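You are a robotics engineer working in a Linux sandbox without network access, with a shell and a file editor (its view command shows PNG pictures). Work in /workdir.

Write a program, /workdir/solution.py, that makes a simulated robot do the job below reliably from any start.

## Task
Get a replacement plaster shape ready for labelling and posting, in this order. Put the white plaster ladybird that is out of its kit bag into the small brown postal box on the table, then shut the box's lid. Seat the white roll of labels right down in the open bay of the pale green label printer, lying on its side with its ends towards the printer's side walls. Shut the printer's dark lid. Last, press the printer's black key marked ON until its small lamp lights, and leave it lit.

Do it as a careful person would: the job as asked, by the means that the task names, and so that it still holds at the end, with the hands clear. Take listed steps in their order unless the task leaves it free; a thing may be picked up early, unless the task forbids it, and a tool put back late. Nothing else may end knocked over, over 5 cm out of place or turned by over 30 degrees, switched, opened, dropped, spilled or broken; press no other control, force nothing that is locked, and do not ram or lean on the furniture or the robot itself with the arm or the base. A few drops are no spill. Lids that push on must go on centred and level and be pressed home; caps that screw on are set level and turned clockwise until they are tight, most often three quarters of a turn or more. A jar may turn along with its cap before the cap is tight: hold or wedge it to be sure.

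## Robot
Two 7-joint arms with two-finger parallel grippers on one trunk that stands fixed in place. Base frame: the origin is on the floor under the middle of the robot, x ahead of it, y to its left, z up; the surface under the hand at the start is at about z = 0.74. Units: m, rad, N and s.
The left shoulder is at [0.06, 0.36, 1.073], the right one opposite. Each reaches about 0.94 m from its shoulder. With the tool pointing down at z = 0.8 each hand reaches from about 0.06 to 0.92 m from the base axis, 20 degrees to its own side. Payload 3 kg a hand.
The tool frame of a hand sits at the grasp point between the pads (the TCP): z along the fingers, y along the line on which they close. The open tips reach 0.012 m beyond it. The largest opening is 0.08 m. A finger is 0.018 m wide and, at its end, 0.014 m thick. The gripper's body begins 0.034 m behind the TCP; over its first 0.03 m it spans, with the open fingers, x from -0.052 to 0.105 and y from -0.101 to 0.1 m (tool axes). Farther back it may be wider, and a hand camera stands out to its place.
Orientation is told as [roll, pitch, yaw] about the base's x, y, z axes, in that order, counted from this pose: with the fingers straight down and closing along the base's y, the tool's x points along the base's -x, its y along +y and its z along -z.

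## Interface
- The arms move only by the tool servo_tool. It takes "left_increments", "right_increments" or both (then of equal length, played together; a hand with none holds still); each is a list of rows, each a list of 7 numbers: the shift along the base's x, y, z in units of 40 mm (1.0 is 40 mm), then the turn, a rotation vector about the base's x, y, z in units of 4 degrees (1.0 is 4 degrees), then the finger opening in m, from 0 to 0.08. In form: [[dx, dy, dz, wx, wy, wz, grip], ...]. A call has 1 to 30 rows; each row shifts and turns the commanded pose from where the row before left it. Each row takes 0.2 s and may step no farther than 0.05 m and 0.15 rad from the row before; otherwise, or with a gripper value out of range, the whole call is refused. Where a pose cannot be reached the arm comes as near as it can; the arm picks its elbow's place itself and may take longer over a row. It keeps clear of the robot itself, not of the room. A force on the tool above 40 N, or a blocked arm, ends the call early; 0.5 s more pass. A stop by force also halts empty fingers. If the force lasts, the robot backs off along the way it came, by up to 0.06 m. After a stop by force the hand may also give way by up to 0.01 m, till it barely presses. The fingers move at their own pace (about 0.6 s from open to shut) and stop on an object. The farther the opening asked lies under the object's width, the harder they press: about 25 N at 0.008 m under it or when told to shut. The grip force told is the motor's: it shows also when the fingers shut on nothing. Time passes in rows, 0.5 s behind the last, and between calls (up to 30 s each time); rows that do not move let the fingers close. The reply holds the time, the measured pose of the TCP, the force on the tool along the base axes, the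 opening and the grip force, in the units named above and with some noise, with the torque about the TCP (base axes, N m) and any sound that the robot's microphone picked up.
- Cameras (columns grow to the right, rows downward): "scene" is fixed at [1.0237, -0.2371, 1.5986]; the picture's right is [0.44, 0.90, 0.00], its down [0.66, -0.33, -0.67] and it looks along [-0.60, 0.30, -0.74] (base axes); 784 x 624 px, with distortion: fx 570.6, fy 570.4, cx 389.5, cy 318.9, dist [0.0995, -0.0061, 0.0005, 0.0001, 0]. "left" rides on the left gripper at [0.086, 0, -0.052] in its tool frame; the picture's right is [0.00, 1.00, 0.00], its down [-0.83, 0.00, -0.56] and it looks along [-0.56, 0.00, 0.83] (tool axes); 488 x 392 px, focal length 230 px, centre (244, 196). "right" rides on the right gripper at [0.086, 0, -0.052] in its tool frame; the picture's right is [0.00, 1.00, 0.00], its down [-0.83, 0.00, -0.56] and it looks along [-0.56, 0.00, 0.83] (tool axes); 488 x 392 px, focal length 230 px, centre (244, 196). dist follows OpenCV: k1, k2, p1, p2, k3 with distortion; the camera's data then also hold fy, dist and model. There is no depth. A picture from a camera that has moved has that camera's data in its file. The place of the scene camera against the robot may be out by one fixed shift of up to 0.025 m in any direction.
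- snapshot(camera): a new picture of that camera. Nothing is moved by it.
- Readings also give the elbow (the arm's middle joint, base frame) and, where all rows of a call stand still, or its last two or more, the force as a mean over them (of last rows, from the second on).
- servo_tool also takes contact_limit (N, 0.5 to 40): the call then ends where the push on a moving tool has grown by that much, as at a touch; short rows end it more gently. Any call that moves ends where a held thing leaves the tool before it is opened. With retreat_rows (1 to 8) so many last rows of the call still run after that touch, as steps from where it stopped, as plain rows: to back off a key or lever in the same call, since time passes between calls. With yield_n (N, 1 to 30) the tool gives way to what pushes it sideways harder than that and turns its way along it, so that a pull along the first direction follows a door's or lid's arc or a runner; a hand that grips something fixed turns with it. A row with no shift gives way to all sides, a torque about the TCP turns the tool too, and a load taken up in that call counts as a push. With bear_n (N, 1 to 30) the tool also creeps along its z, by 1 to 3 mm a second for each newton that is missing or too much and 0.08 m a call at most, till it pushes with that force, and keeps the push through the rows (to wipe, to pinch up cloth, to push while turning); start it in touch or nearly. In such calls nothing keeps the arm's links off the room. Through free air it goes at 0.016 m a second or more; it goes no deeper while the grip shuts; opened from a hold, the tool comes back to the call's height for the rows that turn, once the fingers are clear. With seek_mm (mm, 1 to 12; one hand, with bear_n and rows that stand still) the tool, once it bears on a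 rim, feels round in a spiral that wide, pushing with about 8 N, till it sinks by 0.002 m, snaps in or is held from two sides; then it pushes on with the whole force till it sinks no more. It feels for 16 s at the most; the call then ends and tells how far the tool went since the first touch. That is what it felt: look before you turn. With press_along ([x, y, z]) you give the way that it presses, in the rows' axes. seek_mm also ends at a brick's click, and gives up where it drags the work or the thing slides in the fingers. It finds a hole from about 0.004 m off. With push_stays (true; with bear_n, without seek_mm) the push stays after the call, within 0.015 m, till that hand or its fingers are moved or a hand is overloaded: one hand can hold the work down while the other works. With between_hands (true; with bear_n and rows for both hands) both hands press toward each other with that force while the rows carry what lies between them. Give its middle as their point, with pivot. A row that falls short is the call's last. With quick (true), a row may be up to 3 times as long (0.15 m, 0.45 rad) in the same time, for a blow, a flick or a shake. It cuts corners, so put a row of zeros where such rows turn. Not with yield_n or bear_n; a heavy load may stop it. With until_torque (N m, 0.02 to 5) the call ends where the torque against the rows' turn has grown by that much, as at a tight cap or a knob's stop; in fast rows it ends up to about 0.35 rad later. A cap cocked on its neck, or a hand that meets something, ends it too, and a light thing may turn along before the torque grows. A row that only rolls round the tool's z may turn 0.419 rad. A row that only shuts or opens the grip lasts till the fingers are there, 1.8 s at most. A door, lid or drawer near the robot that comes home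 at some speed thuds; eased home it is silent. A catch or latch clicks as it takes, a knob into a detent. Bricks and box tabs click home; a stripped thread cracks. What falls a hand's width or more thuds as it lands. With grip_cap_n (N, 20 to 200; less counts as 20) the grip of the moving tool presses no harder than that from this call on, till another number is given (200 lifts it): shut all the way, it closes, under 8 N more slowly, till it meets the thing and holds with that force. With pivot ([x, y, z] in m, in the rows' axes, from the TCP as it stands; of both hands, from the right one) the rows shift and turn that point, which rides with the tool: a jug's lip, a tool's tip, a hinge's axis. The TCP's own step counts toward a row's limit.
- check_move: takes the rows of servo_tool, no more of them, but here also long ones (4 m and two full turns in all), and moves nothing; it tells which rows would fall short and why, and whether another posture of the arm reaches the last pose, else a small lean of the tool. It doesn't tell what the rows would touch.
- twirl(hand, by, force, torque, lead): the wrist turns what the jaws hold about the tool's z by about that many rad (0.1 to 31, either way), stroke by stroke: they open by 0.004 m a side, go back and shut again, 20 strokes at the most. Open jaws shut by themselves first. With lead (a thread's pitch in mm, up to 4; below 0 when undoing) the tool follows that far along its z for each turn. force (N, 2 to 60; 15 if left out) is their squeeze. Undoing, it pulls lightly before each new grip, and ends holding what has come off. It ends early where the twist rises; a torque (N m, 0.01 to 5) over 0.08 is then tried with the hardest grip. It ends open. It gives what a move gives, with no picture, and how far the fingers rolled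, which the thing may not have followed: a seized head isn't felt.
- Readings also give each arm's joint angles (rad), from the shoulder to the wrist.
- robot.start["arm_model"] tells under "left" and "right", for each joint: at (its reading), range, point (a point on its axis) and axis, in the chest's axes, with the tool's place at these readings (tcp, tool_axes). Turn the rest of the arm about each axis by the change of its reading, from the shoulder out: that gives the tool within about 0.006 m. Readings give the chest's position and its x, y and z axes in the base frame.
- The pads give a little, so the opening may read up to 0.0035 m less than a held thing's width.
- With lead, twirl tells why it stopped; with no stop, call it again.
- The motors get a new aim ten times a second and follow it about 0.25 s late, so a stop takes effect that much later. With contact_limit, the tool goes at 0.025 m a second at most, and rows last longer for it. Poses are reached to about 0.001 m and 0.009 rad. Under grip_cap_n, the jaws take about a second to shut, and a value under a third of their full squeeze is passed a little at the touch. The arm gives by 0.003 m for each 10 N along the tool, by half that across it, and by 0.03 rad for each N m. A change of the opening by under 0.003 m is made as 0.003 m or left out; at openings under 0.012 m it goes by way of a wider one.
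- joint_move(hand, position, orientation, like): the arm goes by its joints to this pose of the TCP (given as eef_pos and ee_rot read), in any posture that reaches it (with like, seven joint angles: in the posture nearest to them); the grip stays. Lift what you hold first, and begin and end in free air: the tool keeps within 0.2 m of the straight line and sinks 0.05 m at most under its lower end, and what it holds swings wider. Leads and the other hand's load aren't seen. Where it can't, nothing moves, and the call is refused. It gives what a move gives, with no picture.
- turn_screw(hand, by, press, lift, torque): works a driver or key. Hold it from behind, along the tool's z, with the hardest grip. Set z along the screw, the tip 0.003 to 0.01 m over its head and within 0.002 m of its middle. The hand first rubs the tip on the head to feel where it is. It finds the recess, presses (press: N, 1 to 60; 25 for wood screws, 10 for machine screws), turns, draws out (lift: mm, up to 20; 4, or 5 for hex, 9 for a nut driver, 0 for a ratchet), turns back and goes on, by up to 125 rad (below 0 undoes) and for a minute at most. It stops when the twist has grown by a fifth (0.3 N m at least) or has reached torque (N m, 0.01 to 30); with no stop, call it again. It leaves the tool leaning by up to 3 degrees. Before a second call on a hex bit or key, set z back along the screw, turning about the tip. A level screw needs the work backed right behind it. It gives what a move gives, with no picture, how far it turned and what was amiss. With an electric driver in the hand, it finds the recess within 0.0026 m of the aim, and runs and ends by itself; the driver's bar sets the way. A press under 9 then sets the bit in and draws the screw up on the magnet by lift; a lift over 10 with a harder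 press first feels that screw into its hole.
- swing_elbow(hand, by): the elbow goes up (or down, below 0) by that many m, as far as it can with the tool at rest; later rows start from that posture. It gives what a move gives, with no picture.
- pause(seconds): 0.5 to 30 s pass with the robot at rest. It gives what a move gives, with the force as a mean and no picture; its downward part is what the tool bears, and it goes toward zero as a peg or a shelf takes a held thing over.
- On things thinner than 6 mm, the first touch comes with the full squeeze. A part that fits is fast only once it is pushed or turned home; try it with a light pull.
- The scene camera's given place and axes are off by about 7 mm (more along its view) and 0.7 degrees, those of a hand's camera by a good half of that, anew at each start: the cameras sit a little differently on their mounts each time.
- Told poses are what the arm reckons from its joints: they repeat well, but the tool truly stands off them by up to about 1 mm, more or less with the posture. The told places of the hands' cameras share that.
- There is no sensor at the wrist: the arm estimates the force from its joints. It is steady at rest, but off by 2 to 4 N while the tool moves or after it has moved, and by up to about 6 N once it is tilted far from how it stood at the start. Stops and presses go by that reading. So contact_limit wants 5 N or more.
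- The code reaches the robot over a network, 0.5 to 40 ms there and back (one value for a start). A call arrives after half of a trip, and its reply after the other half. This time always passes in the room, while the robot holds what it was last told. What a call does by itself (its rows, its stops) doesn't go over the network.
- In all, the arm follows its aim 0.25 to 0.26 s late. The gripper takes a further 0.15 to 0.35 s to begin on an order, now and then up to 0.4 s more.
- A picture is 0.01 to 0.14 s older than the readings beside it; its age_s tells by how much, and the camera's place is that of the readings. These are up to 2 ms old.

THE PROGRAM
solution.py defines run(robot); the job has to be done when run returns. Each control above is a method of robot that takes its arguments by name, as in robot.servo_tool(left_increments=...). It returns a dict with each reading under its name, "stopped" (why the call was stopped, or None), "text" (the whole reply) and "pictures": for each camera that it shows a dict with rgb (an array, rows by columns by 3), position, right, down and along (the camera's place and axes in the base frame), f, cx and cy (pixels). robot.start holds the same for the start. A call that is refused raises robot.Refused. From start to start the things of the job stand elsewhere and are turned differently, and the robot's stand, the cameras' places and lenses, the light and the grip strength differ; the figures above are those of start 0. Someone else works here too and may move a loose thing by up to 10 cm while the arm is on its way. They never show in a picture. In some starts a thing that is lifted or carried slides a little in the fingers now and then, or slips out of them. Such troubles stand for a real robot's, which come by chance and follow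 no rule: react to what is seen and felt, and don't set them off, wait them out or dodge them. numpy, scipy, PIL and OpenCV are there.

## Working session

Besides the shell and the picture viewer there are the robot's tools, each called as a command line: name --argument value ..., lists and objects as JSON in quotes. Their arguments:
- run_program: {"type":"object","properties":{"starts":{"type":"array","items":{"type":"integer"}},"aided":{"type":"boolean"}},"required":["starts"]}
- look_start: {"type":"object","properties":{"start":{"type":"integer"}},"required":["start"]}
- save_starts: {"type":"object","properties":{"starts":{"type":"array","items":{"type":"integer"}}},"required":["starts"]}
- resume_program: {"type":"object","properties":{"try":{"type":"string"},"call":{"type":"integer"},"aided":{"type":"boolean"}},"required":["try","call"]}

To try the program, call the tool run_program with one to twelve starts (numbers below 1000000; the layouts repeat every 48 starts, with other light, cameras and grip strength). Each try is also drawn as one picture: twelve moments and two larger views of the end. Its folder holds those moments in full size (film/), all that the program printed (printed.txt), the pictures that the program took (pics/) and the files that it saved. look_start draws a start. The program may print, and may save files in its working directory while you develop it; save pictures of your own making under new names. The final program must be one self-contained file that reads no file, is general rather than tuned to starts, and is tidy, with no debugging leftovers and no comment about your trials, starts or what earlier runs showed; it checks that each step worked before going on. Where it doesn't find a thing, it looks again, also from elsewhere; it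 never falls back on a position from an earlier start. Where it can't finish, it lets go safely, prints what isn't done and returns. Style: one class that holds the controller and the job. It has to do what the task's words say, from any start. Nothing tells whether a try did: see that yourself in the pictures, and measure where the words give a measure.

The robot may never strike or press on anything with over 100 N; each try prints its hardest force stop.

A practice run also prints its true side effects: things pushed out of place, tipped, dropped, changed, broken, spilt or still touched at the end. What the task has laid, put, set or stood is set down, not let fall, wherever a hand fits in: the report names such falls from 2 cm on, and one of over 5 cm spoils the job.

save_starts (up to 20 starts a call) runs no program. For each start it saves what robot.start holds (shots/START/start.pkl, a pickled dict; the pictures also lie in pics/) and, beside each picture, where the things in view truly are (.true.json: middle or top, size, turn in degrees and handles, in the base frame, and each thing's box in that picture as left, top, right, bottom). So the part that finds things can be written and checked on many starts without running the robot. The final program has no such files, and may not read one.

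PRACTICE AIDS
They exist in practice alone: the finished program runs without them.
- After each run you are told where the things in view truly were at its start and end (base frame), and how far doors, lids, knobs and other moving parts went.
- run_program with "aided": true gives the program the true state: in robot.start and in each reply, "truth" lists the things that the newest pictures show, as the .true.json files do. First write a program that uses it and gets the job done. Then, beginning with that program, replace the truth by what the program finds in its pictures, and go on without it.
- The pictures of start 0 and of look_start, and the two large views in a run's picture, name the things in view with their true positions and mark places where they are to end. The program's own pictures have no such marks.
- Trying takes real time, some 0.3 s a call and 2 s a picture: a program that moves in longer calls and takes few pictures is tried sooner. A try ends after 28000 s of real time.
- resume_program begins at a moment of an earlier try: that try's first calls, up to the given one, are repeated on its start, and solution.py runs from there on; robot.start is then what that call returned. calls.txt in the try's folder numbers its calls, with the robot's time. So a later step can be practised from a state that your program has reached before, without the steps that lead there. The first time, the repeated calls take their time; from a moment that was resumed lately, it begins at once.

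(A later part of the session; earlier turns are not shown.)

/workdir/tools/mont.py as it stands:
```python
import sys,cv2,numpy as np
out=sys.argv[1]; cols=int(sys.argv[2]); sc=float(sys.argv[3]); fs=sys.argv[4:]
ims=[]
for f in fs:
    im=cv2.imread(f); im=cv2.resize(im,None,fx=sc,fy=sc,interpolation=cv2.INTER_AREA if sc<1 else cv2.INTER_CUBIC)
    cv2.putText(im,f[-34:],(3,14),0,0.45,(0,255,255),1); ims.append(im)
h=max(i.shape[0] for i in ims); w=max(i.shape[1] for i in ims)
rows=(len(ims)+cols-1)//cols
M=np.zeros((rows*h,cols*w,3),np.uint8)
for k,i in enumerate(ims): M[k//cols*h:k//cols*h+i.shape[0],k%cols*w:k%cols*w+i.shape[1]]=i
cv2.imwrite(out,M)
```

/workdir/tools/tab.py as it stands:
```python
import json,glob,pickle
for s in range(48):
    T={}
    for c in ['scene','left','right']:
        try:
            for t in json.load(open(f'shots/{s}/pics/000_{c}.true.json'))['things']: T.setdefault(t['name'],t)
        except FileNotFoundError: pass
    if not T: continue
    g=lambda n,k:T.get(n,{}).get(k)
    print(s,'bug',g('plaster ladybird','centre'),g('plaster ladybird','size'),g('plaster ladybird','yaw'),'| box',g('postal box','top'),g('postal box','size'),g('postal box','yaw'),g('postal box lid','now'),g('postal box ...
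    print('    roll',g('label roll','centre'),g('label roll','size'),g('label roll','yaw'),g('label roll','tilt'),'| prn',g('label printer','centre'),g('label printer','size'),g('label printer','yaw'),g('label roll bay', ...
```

View /workdir/v/c1.png

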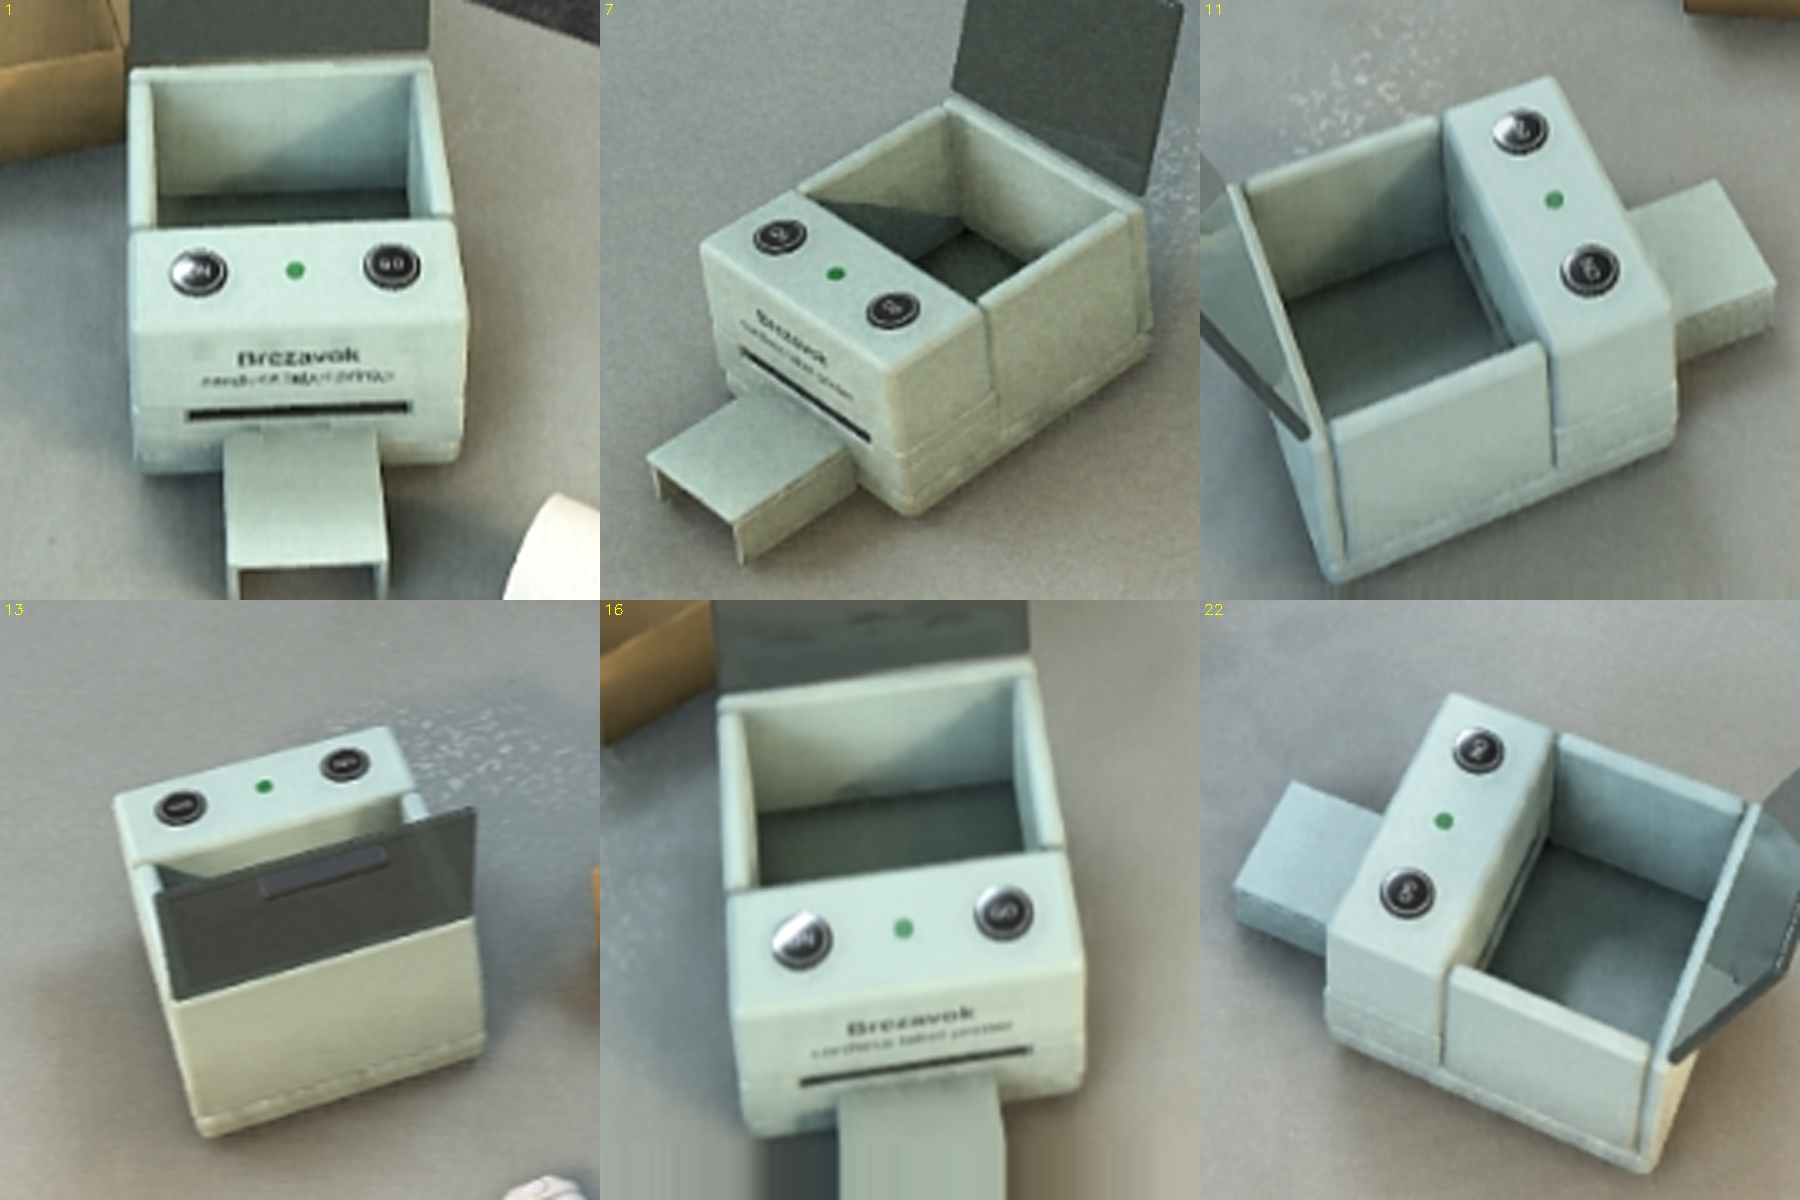

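View /workdir/v/c.png

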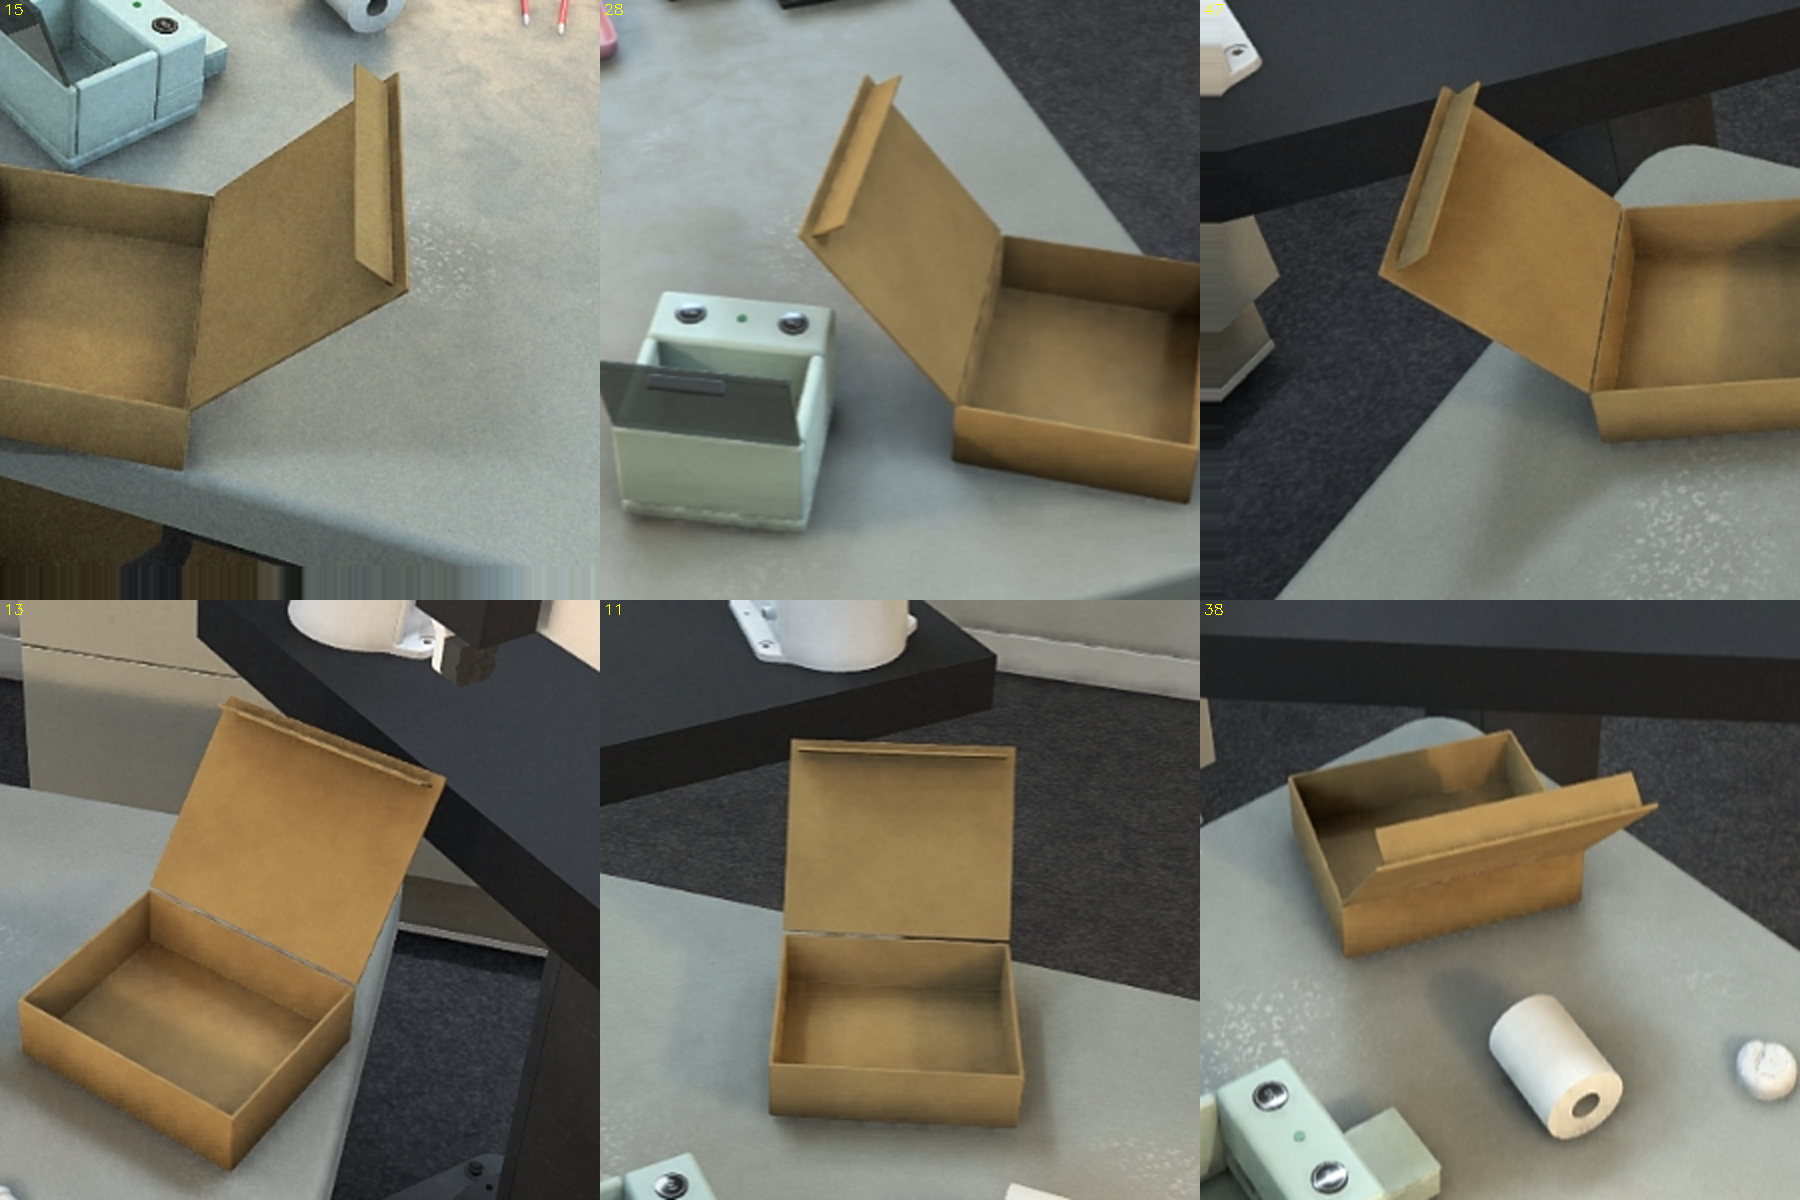

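```bash
cd /workdir; cat > tools/geo.py <<'E'
import json,glob,pickle,numpy as np
np.set_printoptions(precision=4,suppress=True,linewidth=200)
acc={}
def loc(p,o,yaw):
    c,s=np.cos(yaw),np.sin(yaw); d=np.array(p)-[o[0],o[1],0.74]
    return [c*d[0]+s*d[1],-s*d[0]+c*d[1],d[2]]
for s in range(48):
    T={}
    for c in ['scene','left','right']:
        for t in json.load(open(f'shots/{s}/pics/000_{c}.true.json'))['things']: T.setdefault(t['name'],t)
    if 'postal box' in T:
        b=T['postal box']; y=np.radians(b['yaw']); l=T['postal box lid']
        for k in ['centre','pivot']: acc.setdefault('box lid '+k,[]).append(loc(l[k],b['top'],y))
        acc.setdefault('box lid handle',[]).append(loc(l['handles'][0],b['top'],y))
        acc.setdefault('box axis',[]).append(loc(np.array(l['axis'])+[0,0,.74],[0,0],y))
    if 'label roll bay' in T:
        b=T['label roll bay']; y=np.radians(b['yaw']); 
        for n in ['printer lid','printer power key','printer print key','label printer']:
            if n not in T: continue
            l=T[n]
            for k in ['centre','pivot']:
                if k in l: acc.setdefault(n+k,[]).append(loc(l[k],b['top'],y))
            if 'handles' in l: acc.setdefault(n+' handle',[]).append(loc(l['handles'][0],b['top'],y))
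    print(s,[n for n in T if n not in ('postal box','postal box lid','label roll bay','printer lid','printer power key','printer print key','label printer','label roll','plaster ladybird')][:3], end='; ')
print()
for k,v in acc.items(): print(k,np.mean(v,0),np.std(v,0),len(v))
for s in range(0,48,3):
    d=pickle.load(open(f'shots/{s}/start.pkl','rb'))
    P=d['pictures']
    print(s,d['left_eef_pos'],d['right_eef_pos'],P['scene']['position'],P['scene']['f'],P['scene']['rgb'].shape,P['left']['f'],P['left']['rgb'].shape,'dist' in P['left'],P['left']['position']-d['left_eef_pos'],P['left']['along'], d['chest position'])
E
python3 tools/geo.py
```

```text
0 ['crimson and blue paint strip', 'large dotted plaster heart', 'lips painting kit']; 1 ['ink pad lid', 'peach paint lid', 'rubber stamp']; 2 []; 3 []; 4 []; 5 []; 6 ['red and pink paint strip', 'plaster heart ring']; 7 []; 8 ['ink pad lid', 'ink pad', 'rubber stamp']; 9 ['ink pad lid', 'ink pad', 'rubber stamp']; 10 ['ink pad lid', 'ink pad', 'rubber stamp']; 11 []; 12 ['pink paint lid']; 13 ['ink pad lid', 'ink pad', 'rubber stamp']; 14 ['ink pad lid', 'ink pad', 'rubber stamp']; 15 ['ink pad lid']; 16 ['pink paint lid', 'plaster heart ring', 'red and pink paint strip']; 17 ['pink paint lid', 'plaster heart ring', 'red and pink paint strip']; 18 ['pink paint lid', 'red and pink paint strip']; 19 ['pink paint lid', 'red and pink paint strip', 'plaster heart ring']; 20 []; 21 ['blue paint lid', 'large dotted plaster heart', 'crimson and blue paint strip']; 22 []; 23 []; 24 ['rubber stamp', 'ink pad lid', 'ink pad']; 25 []; 26 ['ink pad lid']; 27 []; 28 ['red and pink paint strip', 'plaster heart ring', 'ring painting kit']; 29 []; 30 ['ink pad lid', 'ink pad', 'rubber stamp']; 31 ['blue paint lid', 'peach paint lid']; 32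 ['pink paint lid', 'red and pink paint strip', 'plaster heart ring']; 33 ['ink pad lid', 'ink pad', 'rubber stamp']; 34 ['plaster heart ring', 'red and pink paint strip', 'ring painting kit']; 35 []; 36 ['ink pad lid', 'pink paint lid', 'ink pad']; 37 []; 38 ['plaster heart ring']; 39 []; 40 ['ink pad lid']; 41 ['pink paint lid', 'plaster heart ring', 'red and pink paint strip']; 42 ['ink pad lid', 'ink pad', 'rubber stamp']; 43 ['ink pad lid', 'ink pad', 'rubber stamp']; 44 ['pink paint lid', 'red and pink paint strip', 'plaster heart ring']; 45 []; 46 []; 47 []; 
box lid centre [0.0001 0.1153 0.105 ] [0.0007 0.0003 0.    ] 47
box lid pivot [-0.0001  0.0675  0.047 ] [0.0004 0.0004 0.    ] 47
box lid handle [0.0001 0.1556 0.152 ] [0.0009 0.0004 0.    ] 47
box axis [-1.0008  0.0002  0.    ] [0.0032 0.0057 0.    ] 47
printer lidcentre [0.0001 0.0526 0.108 ] [0.0005 0.0004 0.    ] 38
printer lidpivot [0.0002 0.039  0.072 ] [0.0006 0.0004 0.    ] 38
printer lid handle [0.0001 0.0704 0.137 ] [0.0006 0.0003 0.    ] 38
printer power keycentre [-0.03  -0.055  0.07 ] [0.0004 0.0004 0.    ] 38
printer power key handle [-0.03  -0.055  0.072] [0.0004 0.0004 0.    ] 38
printer print keycentre [ 0.0299 -0.0551  0.07  ] [0.0005 0.0004 0.    ] 35
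printer print key handle [ 0.0299 -0.0551  0.072 ] [0.0005 0.0004 0.    ] 35
label printercentre [ 0.0001 -0.0414  0.035 ] [0.0004 0.0004 0.    ] 33
0 [0.6035, 0.3039, 1.0953] [0.6314, -0.1947, 1.1354] [ 1.0237 -0.2371  1.5986] 570.6 (624, 784, 3) 230.4 (392, 488, 3) False [-0.0865 -0.0003  0.0509] [ 0.5628 -0.0017 -0.8266] [-0.0002, 0.0, 1.0729]
3 [0.5608, 0.1943, 1.136] [0.5614, -0.3065, 1.0465] [1.0353 0.1036 1.6637] 554.2 (624, 784, 3) 230.4 (392, 488, 3) False [-0.0865 -0.0003  0.0509] [ 0.5609 -0.0013 -0.8279] [0.0, 0.0001, 1.0729]
6 [0.5396, 0.3265, 1.0421] [0.6123, -0.1729, 1.1114] [0.9403 0.3484 1.6374] 486.5 (624, 784, 3) 230.4 (392, 488, 3) False [-0.0866 -0.0002  0.0511] [ 0.562   0.0006 -0.8271] [-0.0001, 0.0, 1.0729]
9 [0.5114, 0.173, 1.0873] [0.5756, -0.3117, 1.0794] [ 1.1869 -0.2979  1.4143] 697.2 (624, 784, 3) 230.4 (392, 488, 3) False [-0.0862  0.0001  0.051 ] [ 0.5628 -0.0008 -0.8266] [0.0002, -0.0002, 1.0729]
12 [0.6018, 0.287, 1.1439] [0.5127, -0.1599, 1.0704] [1.3078 0.2026 1.7823] 833.2 (624, 784, 3) 230.4 (392, 488, 3) False [-0.0865  0.0001  0.0508] [ 0.5619 -0.0023 -0.8273] [0.0002, -0.0, 1.0731]
15 [0.5323, 0.2581, 1.1261] [0.5298, -0.2185, 1.055] [ 0.128  -0.5577  1.335 ] 678.7 (624, 784, 3) 230.4 (392, 488, 3) False [-0.0861 -0.0002  0.0514] [ 0.5601  0.0006 -0.8285] [-0.0001, -0.0, 1.0731]
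18 [0.6231, 0.2389, 1.1114] [0.5497, -0.1962, 1.1068] [1.097  0.0483 1.6206] 533.0 (624, 784, 3) 230.4 (392, 488, 3) False [-0.086  -0.0001  0.0502] [ 0.5628 -0.0004 -0.8266] [-0.0001, -0.0, 1.0732]
21 [0.5069, 0.3082, 1.1141] [0.5413, -0.1353, 1.1473] [ 1.0318 -0.5997  1.7078] 833.2 (624, 784, 3) 230.4 (392, 488, 3) False [-0.0864  0.      0.051 ] [ 0.5625  0.     -0.8268] [0.0001, 0.0001, 1.0729]
24 [0.4628, 0.2253, 1.1248] [0.6474, -0.1366, 1.0624] [0.9865 0.5021 1.4776] 537.9 (624, 784, 3) 230.4 (392, 488, 3) False [-0.0866  0.0001  0.0508] [ 0.5635  0.0003 -0.8261] [0.0, -0.0001, 1.0729]
27 [0.3353, 0.6767, 1.0521] [0.5948, -0.118, 1.0747] [0.5072 0.8273 1.5924] 742.8 (624, 784, 3) 230.4 (392, 488, 3) False [-0.0862  0.      0.0509] [ 0.5624 -0.0002 -0.8268] [-0.0001, 0.0001, 1.0731]
30 [0.5809, 0.2444, 1.0731] [0.634, -0.2157, 1.0424] [ 1.4076 -0.515   1.4948] 833.2 (624, 784, 3) 230.4 (392, 488, 3) False [-0.0865  0.      0.0509] [ 0.5621  0.0003 -0.8271] [-0.0001, 0.0, 1.0731]
33 [0.5546, 0.1109, 1.1263] [0.5607, -0.3254, 1.0478] [0.3657 0.6089 1.3832] 702.3 (624, 784, 3) 230.4 (392, 488, 3) False [-0.0866 -0.0002  0.0509] [ 0.5638 -0.0007 -0.8259] [-0.0, -0.0001, 1.073]
36 [0.5396, 0.2273, 1.0491] [0.5825, -0.2068, 1.0425] [1.0247 0.1164 1.5951] 766.5 (624, 784, 3) 230.4 (392, 488, 3) False [-0.0863  0.0002  0.0507] [ 0.5616 -0.0012 -0.8274] [-0.0001, 0.0001, 1.073]
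39 [0.5999, 0.0999, 1.1265] [0.5091, -0.3858, 1.115] [ 0.9961 -0.0814  1.6055] 554.1 (624, 784, 3) 230.4 (392, 488, 3) False [-0.0865 -0.0001  0.0508] [ 0.5634  0.0004 -0.8262] [0.0, -0.0, 1.073]
42 [0.5904, 0.193, 1.1343] [0.5689, -0.3398, 1.0717] [1.0775 0.1049 1.454 ] 643.1 (624, 784, 3) 230.4 (392, 488, 3) False [-0.0862  0.      0.0509] [ 0.5629 -0.0006 -0.8266] [-0.0, -0.0001, 1.0729]
45 [0.579, 0.1626, 1.116] [0.5196, -0.3219, 1.0885] [ 1.1312 -0.0544  1.5344] 611.4 (624, 784, 3) 230.4 (392, 488, 3) False [-0.0863 -0.0004  0.0508] [ 0.5622 -0.0002 -0.8271] [-0.0001, 0.0001, 1.073]
```

```bash
cd /workdir
cat > base.py <<'E'
import numpy as np, pickle, time, cv2
from scipy.spatial.transform import Rotation as Rot
R0=np.diag([-1.,1,-1])
def rz(a): return Rot.from_euler('z',a).as_matrix()
def ry(a): return Rot.from_euler('y',a).as_matrix()
def rx(a): return Rot.from_euler('x',a).as_matrix()
CAM=np.array([0.086,0,-0.052]); CAMR=np.array([[0,1,0],[-0.827,0,-0.562],[-0.562,0,0.827]]).T
class Dev:
    def __init__(s,robot):
        s.r=robot; s.last=robot.start; s.grip={h:robot.start[h+'_width'] for h in('left','right')}; s.truth={}; s.n=0; s.upd(robot.start)
    def upd(s,o):
        if 'left_eef_pos' in o: s.last=o
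        t=o.get('truth')
        if t:
            if isinstance(t,dict): t=t.get('things',t)
            for x in t: s.truth[x['name']]=x
        return o
    def pose(s,h): return np.array(s.last[h+'_eef_pos']),Rot.from_euler('xyz',s.last[h+'_ee_rot']).as_matrix()@R0
    def path(s,h,poses,grip=None,step=0.04,turn=0.12,**kw):
        if grip is not None: s.grip[h]=grip
        p,R=s.pose(h); rows=[]
        for q,Q in poses:
            d=np.array(q)-p; w=Rot.from_matrix(Q@R.T).as_rotvec()
            n=max(1,int(np.ceil(max(np.linalg.norm(d)/step,np.linalg.norm(w)/turn))))
            rows+=[[*(d/n/0.04),*(np.degrees(w)/n/4),s.grip[h]]]*n
            p,R=np.array(q),Q
        for i in range(0,len(rows),30):
            o=s.upd(s.r.servo_tool(**{h+'_increments':[[float(v) for v in r] for r in rows[i:i+30]]},**kw))
            if o['stopped']: print('STOP',o['stopped']); break
        return o
    def go(s,h,p,R,**kw):
        o=s.path(h,[(p,R)],**kw); q,Q=s.pose(h)
        print(h,'go',np.round(p,4),'err',np.round(q-p,4),np.round(Rot.from_matrix(Q@R.T).as_rotvec(),3),'F',o[h+'_ft_force'],'w',o[h+'_width'],'t',o['time'])
        return o
    def snap(s,c,name):
        o=s.upd(s.r.snapshot(camera=c)); pic=dict(o['pictures'][c]); pic['rgb']=np.array(pic['rgb'])
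        pickle.dump(dict(pic=pic,read={k:v for k,v in s.last.items() if k.startswith(('left','right'))},truth=s.truth),open(name+'.pkl','wb'))
        cv2.imwrite(name+'.png',pic['rgb'][...,::-1]); return pic
    def look(s,h,target,dist,yaw,tilt,**kw):
        R=rz(yaw)@ry(tilt)@R0
        c=np.array(target)-dist*(R@CAMR[:,2]); return s.go(h,c-R@CAM,R,**kw)
E
cat > solution.py <<'E'
import sys,os,time
sys.path.insert(0,'/workdir')
print(os.getcwd(),os.listdir('.'),os.path.exists('/workdir/base.py'))
from base import *
def run(robot):
    d=Dev(robot)
    print(type(robot.start['truth']), list(d.truth))
    t=time.time(); o=d.go('left',[0.45,0.2,1.1],R0); print(time.time()-t,o.keys(),list(o['pictures']),o['text'])
    bay=np.array(d.truth['label roll bay']['top']); 
    d.go('right',[0.45,-0.4,1.1],R0)
    top=bay+[0.02,0,0.058]
    t=time.time()
    d.look('left',top,0.30,0,0.6); d.snap('left','prn_a'); print(time.time()-t)
    d.look('left',top,0.20,0,0.6); d.snap('left','prn_b')
    d.look('left',top,0.22,-0.7,0.2); d.snap('left','prn_c')
    d.look('left',top,0.22,0.7,0.2); d.snap('left','prn_d')
    d.snap('scene','scene_a')
    box=np.array(d.truth['postal box']['top'])
    d.go('left',[0.45,0.1,1.1],R0)
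    d.look('left',box+[0,0.03,0.04],0.36,-0.3,0.6); d.snap('left','box_a')
    d.look('left',box+[0,0.03,0.04],0.36,0.6,0.2); d.snap('left','box_b')
    d.go('left',[0.45,0.2,1.15],R0)
    roll=np.array(d.truth['label roll']['centre'])
    d.look('left',roll,0.22,0,0.1); d.snap('left','roll_a')
    bug=np.array(d.truth['plaster ladybird']['centre'])
    d.look('left',bug,0.2,0,0.1); d.snap('left','bug_a')
    d.look('left',bug,0.2,0,0.1,grip=0.0); d.snap('left','bug_b')
    print(robot.check_move(left_increments=[[10,0,0,0,0,0,0.08]]))
E
```

```text
(no output)
```

run_program --starts '[1]' --aided true

```text
start 1: the program crashed; ended at 12 s after 11 calls; force stops 0; side effects: none; picture: runs/005_start1/film.png
truly, at the start (base frame, m): plaster ladybird middle [0.778, 0.22, 0.746], turned -106.0 degrees; postal box top [0.448, -0.073, 0.743], turned -3.0 degrees; postal box lid middle [0.454, 0.042, 0.845], turned to 130.0 degrees (shut 0.0, open 130.0); label roll middle [0.782, 0.077, 0.764], turned 44.0 degrees; label roll bay top [0.616, 0.024, 0.752], turned 76.0 degrees; printer lid middle [0.565, 0.037, 0.848], turned to 110.0 degrees (shut 0.0, open 110.0); printer power key middle [0.662, -0.019, 0.81], slid to -0.0 (shut 0.0, open 0.002); printer print key middle [0.676, 0.039, 0.81], slid to -0.0 (shut 0.0, open 0.002); label printer middle [0.656, 0.014, 0.775], turned 76.0 degrees; postal box middle [0.448, -0.073, 0.762], turned -3.0 degrees; ink pad lid middle [0.797, -0.486, 0.755], turned to -0.0 degrees (shut 0.0, open 165.0); peach paint lid middle [0.872, 0.331, 0.756], turned to -0.0 degrees (shut 0.0, open 150.0); rubber stamp middle [0.891, -0.424, 0.779], turned -135.0 degrees; plaster heart ring middle [0.83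, 0.391, 0.747], turned -134.0 degrees; ink pad middle [0.799, -0.488, 0.747], turned -135.0 degrees; red and pink paint strip middle [0.809, 0.418, 0.748], turned -142.0 degrees
truly, at the end (base frame, m): plaster ladybird middle [0.778, 0.22, 0.746], turned -106.0 degrees; postal box top [0.448, -0.073, 0.743], turned -3.0 degrees; postal box lid middle [0.454, 0.042, 0.845], turned to 130.0 degrees (shut 0.0, open 130.0); label roll middle [0.782, 0.077, 0.764], turned 44.0 degrees; label roll bay top [0.616, 0.024, 0.752], turned 76.0 degrees; printer lid middle [0.565, 0.037, 0.848], turned to 110.0 degrees (shut 0.0, open 110.0); printer power key middle [0.662, -0.019, 0.81], slid to -0.0 (shut 0.0, open 0.002); printer print key middle [0.676, 0.039, 0.81], slid to -0.0 (shut 0.0, open 0.002); label printer middle [0.656, 0.014, 0.775], turned 76.0 degrees; postal box middle [0.448, -0.073, 0.762], turned -3.0 degrees; mini paint brush middle [0.909, 0.011, 0.742], turned -132.0 degrees; mini paint brush middle [0.927, -0.013, 0.742], turned -140.0 degrees; mini paint brush middle [0.945, -0.037, 0.742], turned -127.0 degrees; mini paint brush middle [0.964, -0.061, 0.742], turned -137.0 degrees; peach paint lid middle [0.872, 0.331, 0.756], turned to -0.0 degrees (shut 0.0, open 150.0); large dotted plaster heart middle [0.934, 0.28, 0.765], turned -134.0 degrees
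truly, parts that move: postal box lid turns from 0 (shut) to 130 (open) degrees: 130 at the start, 130 to 130 on the way, 130 at the end; printer lid turns from 0 (shut) to 110 (open) degrees: 110 at the start, 110 to 110 on the way, 110 at the end; printer power key slides from 0 (shut) to 2 (open) mm: -0 at the start, -0 to -0 on the way, -0 at the end; printer print key slides from 0 (shut) to 2 (open) mm: -0 at the start, -0 to -0 on the way, -0 at the end; ink pad lid turns from 0 (shut) to 165 (open) degrees: -0 at the start, -0 to -0 on the way, -0 at the end; peach paint lid turns from 0 (shut) to 150 (open) degrees: -0 at the start, -0 to -0 on the way, -0 at the end
 'printer lid', 'printer power key', 'printer print key', 'label printer', 'ink pad lid', 'peach paint lid', 'rubber stamp', 'plaster heart ring', 'ink pad', 'red and pink paint strip']
left go [0.45 0.2  1.1 ] err [-0.0004  0.0006 -0.0004] [ 0.    -0.004  0.002] F [-0.3, 2.8, 1.2] w 0.08 t 1.8
1.9172172546386719 dict_keys(['stopped', 'text', 'time', 'left_eef_pos', 'left_ee_rot', 'left_ft_force', 'left_ft_torque', 'left_width', 'left_finger_force', 'left_joint angles', 'left_elbow', 'right_eef_pos', 'right_ee_rot', 'right_ft_force', 'right_ft_torque', 'right_width', 'right_finger_force', 'right_joint angles', 'right_elbow', "left joints allow a turn about the tool's z of", 'chest position', 'chest axes', 'truth', 'pictures']) [] time: 1.8
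left_eef_pos: [0.4496, 0.2006, 1.0996]
left_ee_rot: [0.0, -0.004, 0.002]
left_ft_force: [-0.3, 2.8, 1.2]
left_ft_torque: [-0.28, 0.08, -0.03]
left_width: 0.08
left_finger_force: 0.0
left_joint angles: [0.208, -0.415, 0.166, 2.421, 0.072, 1.129, 0.33]
left_elbow: [0.005, 0.358, 1.3952]
right_eef_pos: [0.6355, -0.2419, 1.0744]
right_ee_rot: [0.0, 0.0, 0.0]
right_ft_force: [-0.5, -0.2, -0.3]
right_ft_torque: [-0.07, -0.08, 0.08]
right_width: 0.08
right_finger_force: 0.1
right_joint angles: [0.12, 0.115, 0.086, 1.915, -0.01, 1.112, 0.209]
right_elbow: [0.176, -0.3392, 1.3771]
left joints allow a turn about the tool's z of: [4.887, -2.618]
chest position: [0.0001, 0.0001, 1.0729]
chest axes: [[1.0, 0.0, -0.0001], [0.0, 1.0, 0.0], [0.0001, 0.0, 1.0]]
right go [ 0.45 -0.4   1.1 ] err [-0.0006 -0.0001  0.0004] [ 0.002 -0.004  0.002] F [1.1, -0.1, -1.6] w 0.08 t 3.7
left go [0.6786 0.024  1.0185] err [-0.0198  0.0138  0.0071] [-0.004 -0.05   0.001] F [2.6, 0.6, 1.1] w 0.08 t 6.3
4.618220090866089
left go [0.6782 0.024  0.9185] err [-0.017   0.0126  0.0825] [ 0.    -0.038  0.002] F [0.5, 0.3, 3.1] w 0.08 t 7.2
left go [0.6275 0.0311 0.9448] err [-0.0001 -0.      0.0003] [ 0.004 -0.002 -0.003] F [-0.1, 1.0, 1.6] w 0.08 t 9.3
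left go [0.6275 0.0169 0.9448] err [ 0.0001 -0.0008 -0.    ] [ 0.005 -0.001  0.007] F [-0.3, 0.1, 1.0] w 0.08 t 12.4
Traceback (most recent call last):
  File "solution.py", line 18, in run
    box=np.array(d.truth['postal box']['top'])
                 ~~~~~~~~~~~~~~~~~~~~~^^^^^^^
KeyError: 'top'
```

```bash
cd /workdir; ls -R runs/005_start1; head -5 runs/005_start1/printed.txt | cut -c1-400; cat runs/005_start1/calls.txt | cut -c1-200; D=$(dirname $(find runs/005_start1 -name prn_a.png)); python3 tools/mont.py v/m.png 2 1.7 $D/prn_{a,b,c,d}.png; grep -h -o '"name": "postal box", "centre[^}]*' shots/*/pics/*.true.json | head -3
```

```text
runs/005_start1:
calls.txt
film
film.png
pics
printed.txt
prn_a.pkl
prn_a.png
prn_b.pkl
prn_b.png
prn_c.pkl
prn_c.png
prn_d.pkl
prn_d.png
scene_a.pkl
scene_a.png
solution.py

runs/005_start1/film:
00_0s.png
01_0s.png
02_6s.png
03_6s.png
04_6s.png
05_12s.png
06_12s.png
07_12s.png
08_12s.png
09_12s.png
10_12s.png
11_12s.png

runs/005_start1/pics:
000_left.json
000_left.png
000_right.json
000_right.png
000_scene.json
000_scene.png
005_left.json
005_left.png
007_left.json
007_left.png
009_left.json
009_left.png
012_left.json
012_left.png
013_scene.json
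013_scene.png
/workdir/runs/005_start1 ['.link', 'solution.py', 'printed.txt', 'pics'] True
<class 'list'> ['plaster ladybird', 'postal box', 'postal box lid', 'label roll', 'label roll bay', 'printer lid', 'printer power key', 'printer print key', 'label printer', 'ink pad lid', 'peach paint lid', 'rubber stamp', 'plaster heart ring', 'ink pad', 'red and pink paint strip']
left go [0.45 0.2  1.1 ] err [-0.0004  0.0006 -0.0004] [ 0.    -0.004  0.002] F [-0.3, 2.8, 1.2] w 0.08 t 1.8
1.9172172546386719 dict_keys(['stopped', 'text', 'time', 'left_eef_pos', 'left_ee_rot', 'left_ft_force', 'left_ft_torque', 'left_width', 'left_finger_force', 'left_joint angles', 'left_elbow', 'right_eef_pos', 'right_ee_rot', 'right_ft_force', 'right_ft_torque', 'right_width', 'right_finger_force', 'right_joint angles', 'right_elbow', "left joints allow a turn about the tool's z of", 'chest positi
left_eef_pos: [0.4496, 0.2006, 1.0996]
1 1.8 s servo_tool
2 3.7 s servo_tool
3 6.3 s servo_tool
4 6.3 s snapshot
5 7.2 s servo_tool
6 7.2 s snapshot
7 9.3 s servo_tool
8 9.3 s snapshot
9 12.4 s servo_tool
10 12.4 s snapshot
11 12.4 s snapshot
"name": "postal box", "centre": [0.448, -0.073, 0.762], "size": [0.16, 0.135, 0.045], "yaw": -3.0, "tilt": 0, "foot_top_z": [0.74, 0.785], "box": [0, 0, 70, 14]
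"name": "postal box", "centre": [0.448, -0.073, 0.762], "size": [0.16, 0.135, 0.045], "yaw": -3.0, "tilt": 0, "foot_top_z": [0.74, 0.785], "box": [317, 0, 448, 20]
"name": "postal box", "centre": [0.448, -0.073, 0.762], "size": [0.16, 0.135, 0.045], "yaw": -3.0, "tilt": 0, "foot_top_z": [0.74, 0.785], "box": [226, 362, 352, 487]
```

View /workdir/v/m.png

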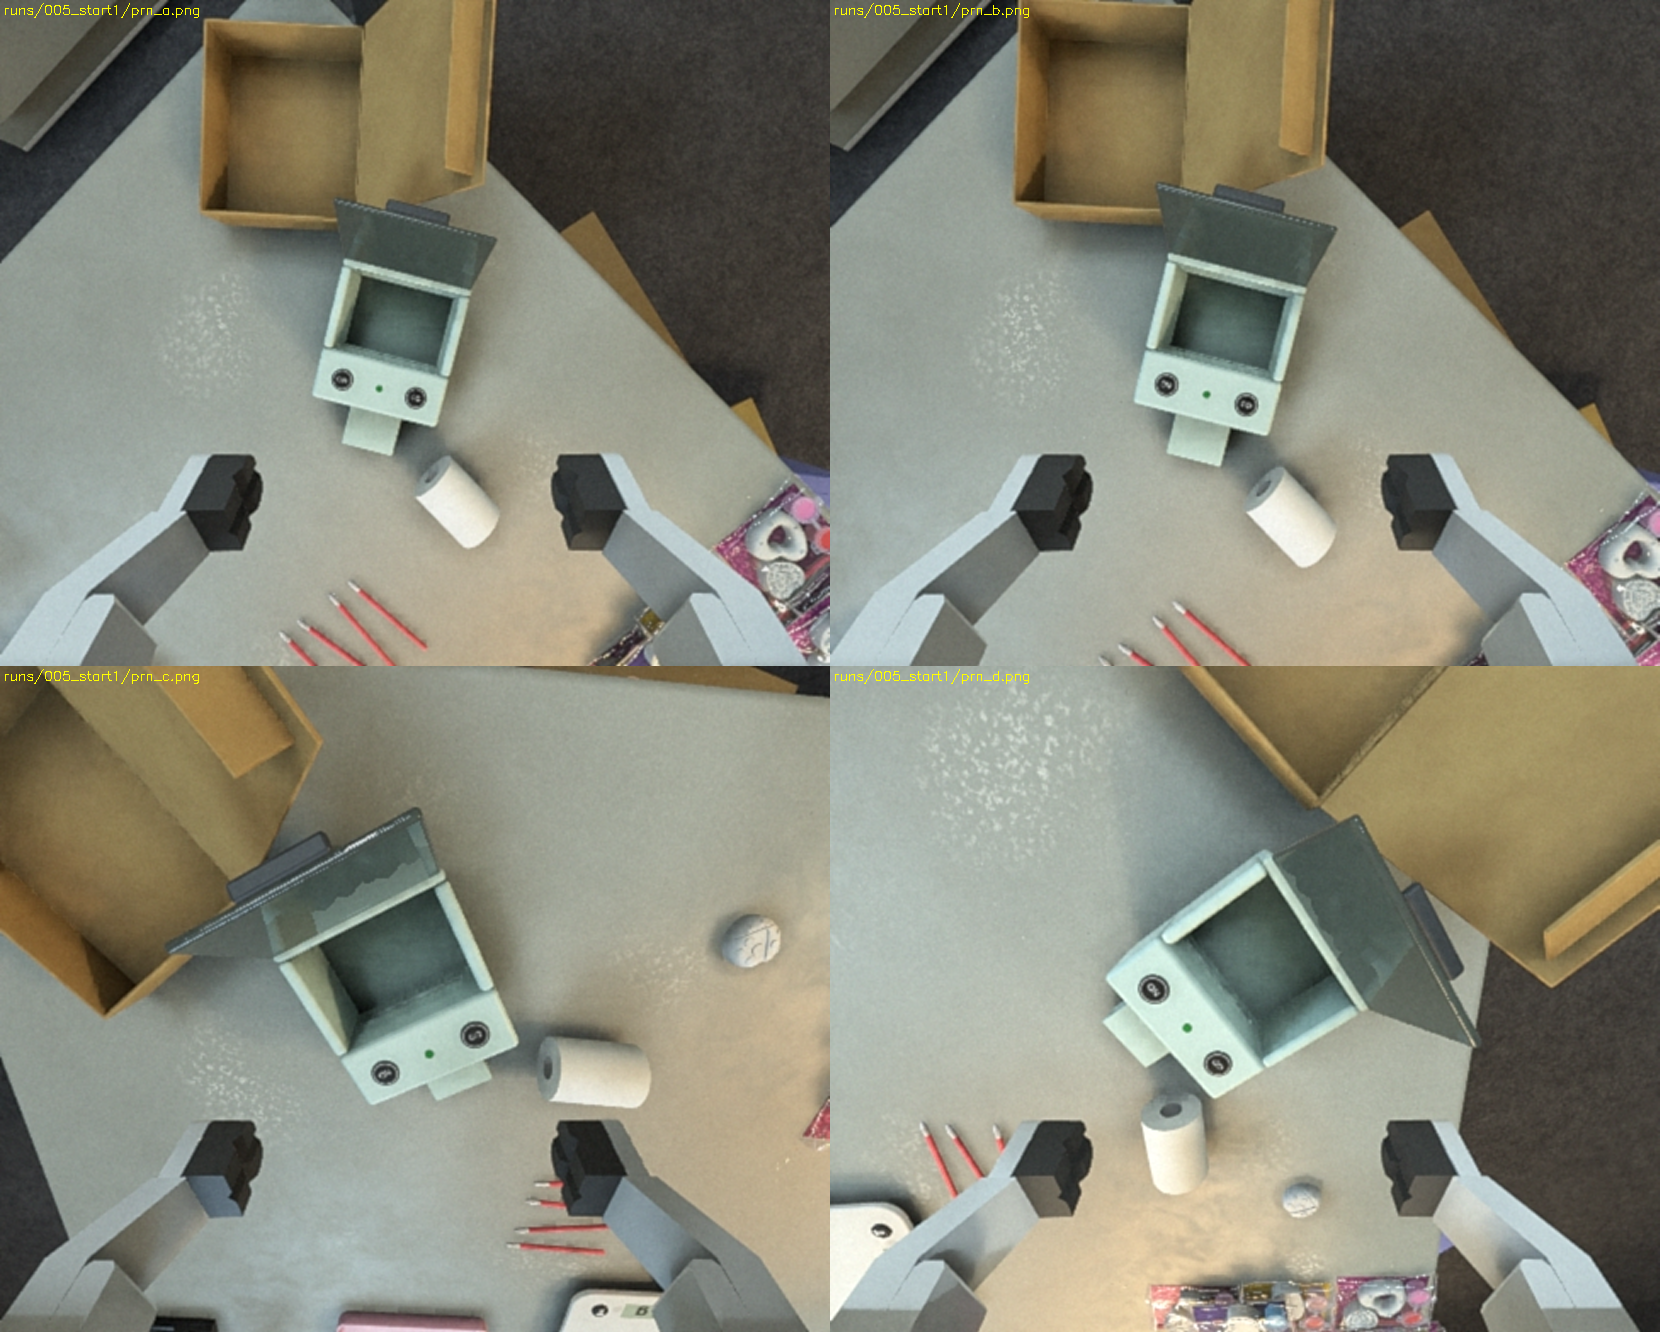

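```bash
cd /workdir; cat > tools/rect.py <<'E'
import sys,pickle,cv2,numpy as np
def proj(pic,P):
    d=P-pic['position']; z=d@pic['along']; x=d@pic['right']/z; y=d@pic['down']/z
    if 'dist' in pic:
        k1,k2,p1,p2,k3=pic['dist']; r=x*x+y*y; g=1+r*(k1+r*(k2+r*k3)); x,y=x*g+2*p1*x*y+p2*(r+2*x*x),y*g+p1*(r+2*y*y)+2*p2*x*y
    return np.stack([pic['cx']+pic['f']*x,pic['cy']+pic.get('fy',pic['f'])*y],-1)
def rect(pic,o,ex,ey,xr,yr,res=0.0002,grid=0.01):
    xs=np.arange(*xr,res); ys=np.arange(yr[1],yr[0],-res); X,Y=np.meshgrid(xs,ys)
    uv=proj(pic,o+X[...,None]*ex+Y[...,None]*ey).astype(np.float32)
    im=cv2.remap(pic['rgb'][...,::-1],uv[...,0],uv[...,1],cv2.INTER_CUBIC); ov=im.copy()
    for x in np.arange(np.ceil(xr[0]/grid)*grid,xr[1],grid):
        i=int(round((x-xr[0])/res)); cv2.line(ov,(i,0),(i,9999),(0,0,255),1); cv2.putText(im,'%d'%round(x*1000),(i+2,12),0,.4,(0,255,255)); cv2.putText(ov,'%d'%round(x*1000),(i+2,12),0,.4,(0,255,255))
    for y in np.arange(np.ceil(yr[0]/grid)*grid,yr[1],grid):
        i=int(round((yr[1]-y)/res)); cv2.line(ov,(0,i),(9999,i),(0,0,255),1); cv2.putText(im,'%d'%round(y*1000),(2,i-2),0,.4,(0,255,255)); cv2.putText(ov,'%d'%round(y*1000),(2,i-2),0,.4,(0,255,255))
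    return cv2.addWeighted(im,.7,ov,.3,0)
if __name__=='__main__':
    y=np.radians(76); ex=np.array([np.cos(y),np.sin(y),0]); ey=np.array([-np.sin(y),np.cos(y),0])
    ims=[rect(pickle.load(open(f'runs/005_start1/prn_{k}.pkl','rb'))['pic'],np.array([0.616,0.024,0.81]),ex,ey,(-.065,.065),(-.085,.065)) for k in 'bc']
    cv2.imwrite('v/m.png',np.hstack(ims))
E
python3 tools/rect.py
```

```text
(no output)
```

View /workdir/v/m.png

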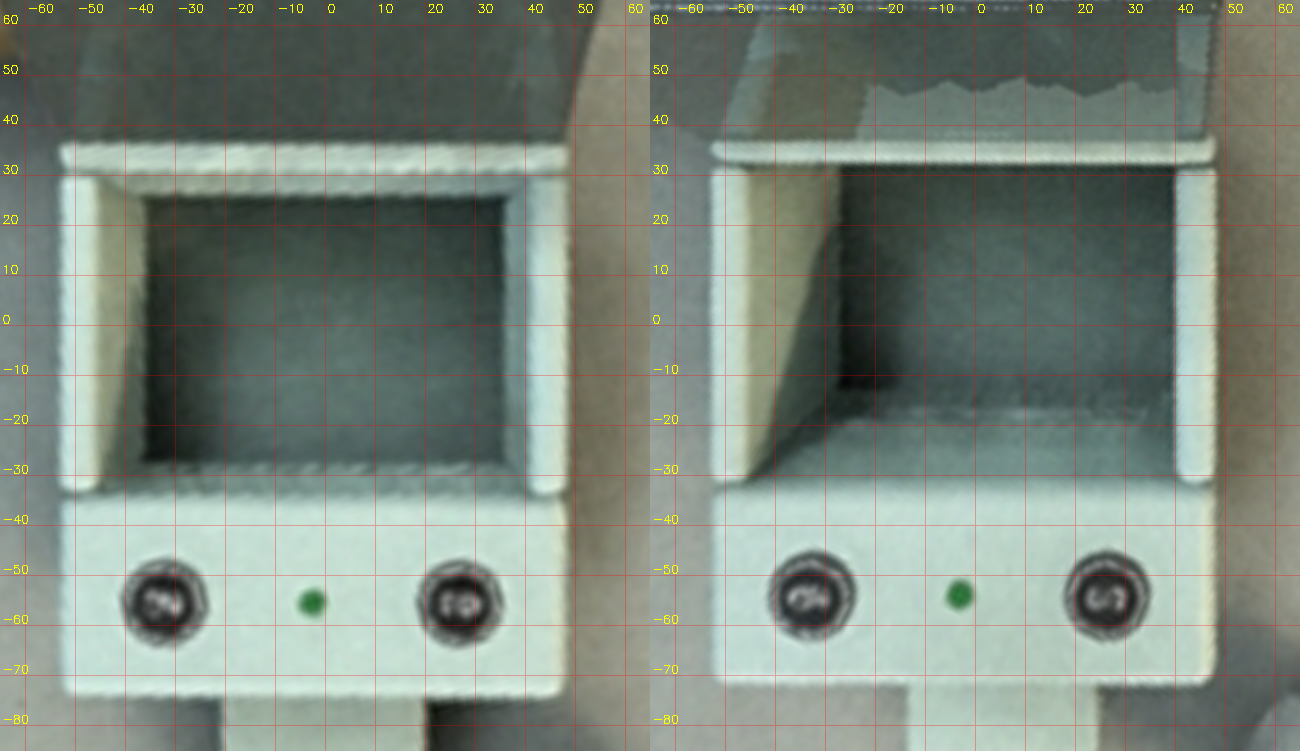

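```bash
cd /workdir
cat > tools/hand.py <<'E'
import sys; sys.path.insert(0,'tools')
from rect import *
ims=[]
for s,h in [(31,'right'),(27,'right'),(13,'right')]:
    d=pickle.load(open(f'shots/{s}/start.pkl','rb')); pic=d['pictures']['scene']; print(pic['position'],d[h+'_eef_pos'])
    ims.append(rect(pic,np.array(d[h+'_eef_pos']),np.array([-1.,0,0]),np.array([0,0,1.]),(-.1,.14),(-.07,.22),res=0.0005,grid=0.02))
a=np.hstack(ims); ims=[]
for s,h in [(11,'left'),(19,'right'),(8,'left')]:
    d=pickle.load(open(f'shots/{s}/start.pkl','rb')); pic=d['pictures']['scene']; print(pic['position'],d[h+'_eef_pos'])
    ims.append(rect(pic,np.array(d[h+'_eef_pos']),np.array([0,1.,0]),np.array([0,0,1.]),(-.12,.12),(-.07,.22),res=0.0005,grid=0.02))
cv2.imwrite('v/m.png',np.vstack([a,np.hstack(ims)]))
E
python3 tools/hand.py
```

```text
[0.4683 0.7643 1.326 ] [0.5222, -0.2576, 1.0856]
[0.5072 0.8273 1.5924] [0.5948, -0.118, 1.0747]
[0.8036 0.6181 1.3996] [0.6005, -0.2689, 1.0543]
[ 1.232  -0.2619  1.3704] [0.6074, 0.2283, 1.0986]
[ 1.2646 -0.0152  1.4278] [0.6071, -0.2564, 1.1426]
[1.2007 0.3735 1.4386] [0.561, 0.2741, 1.1266]
```

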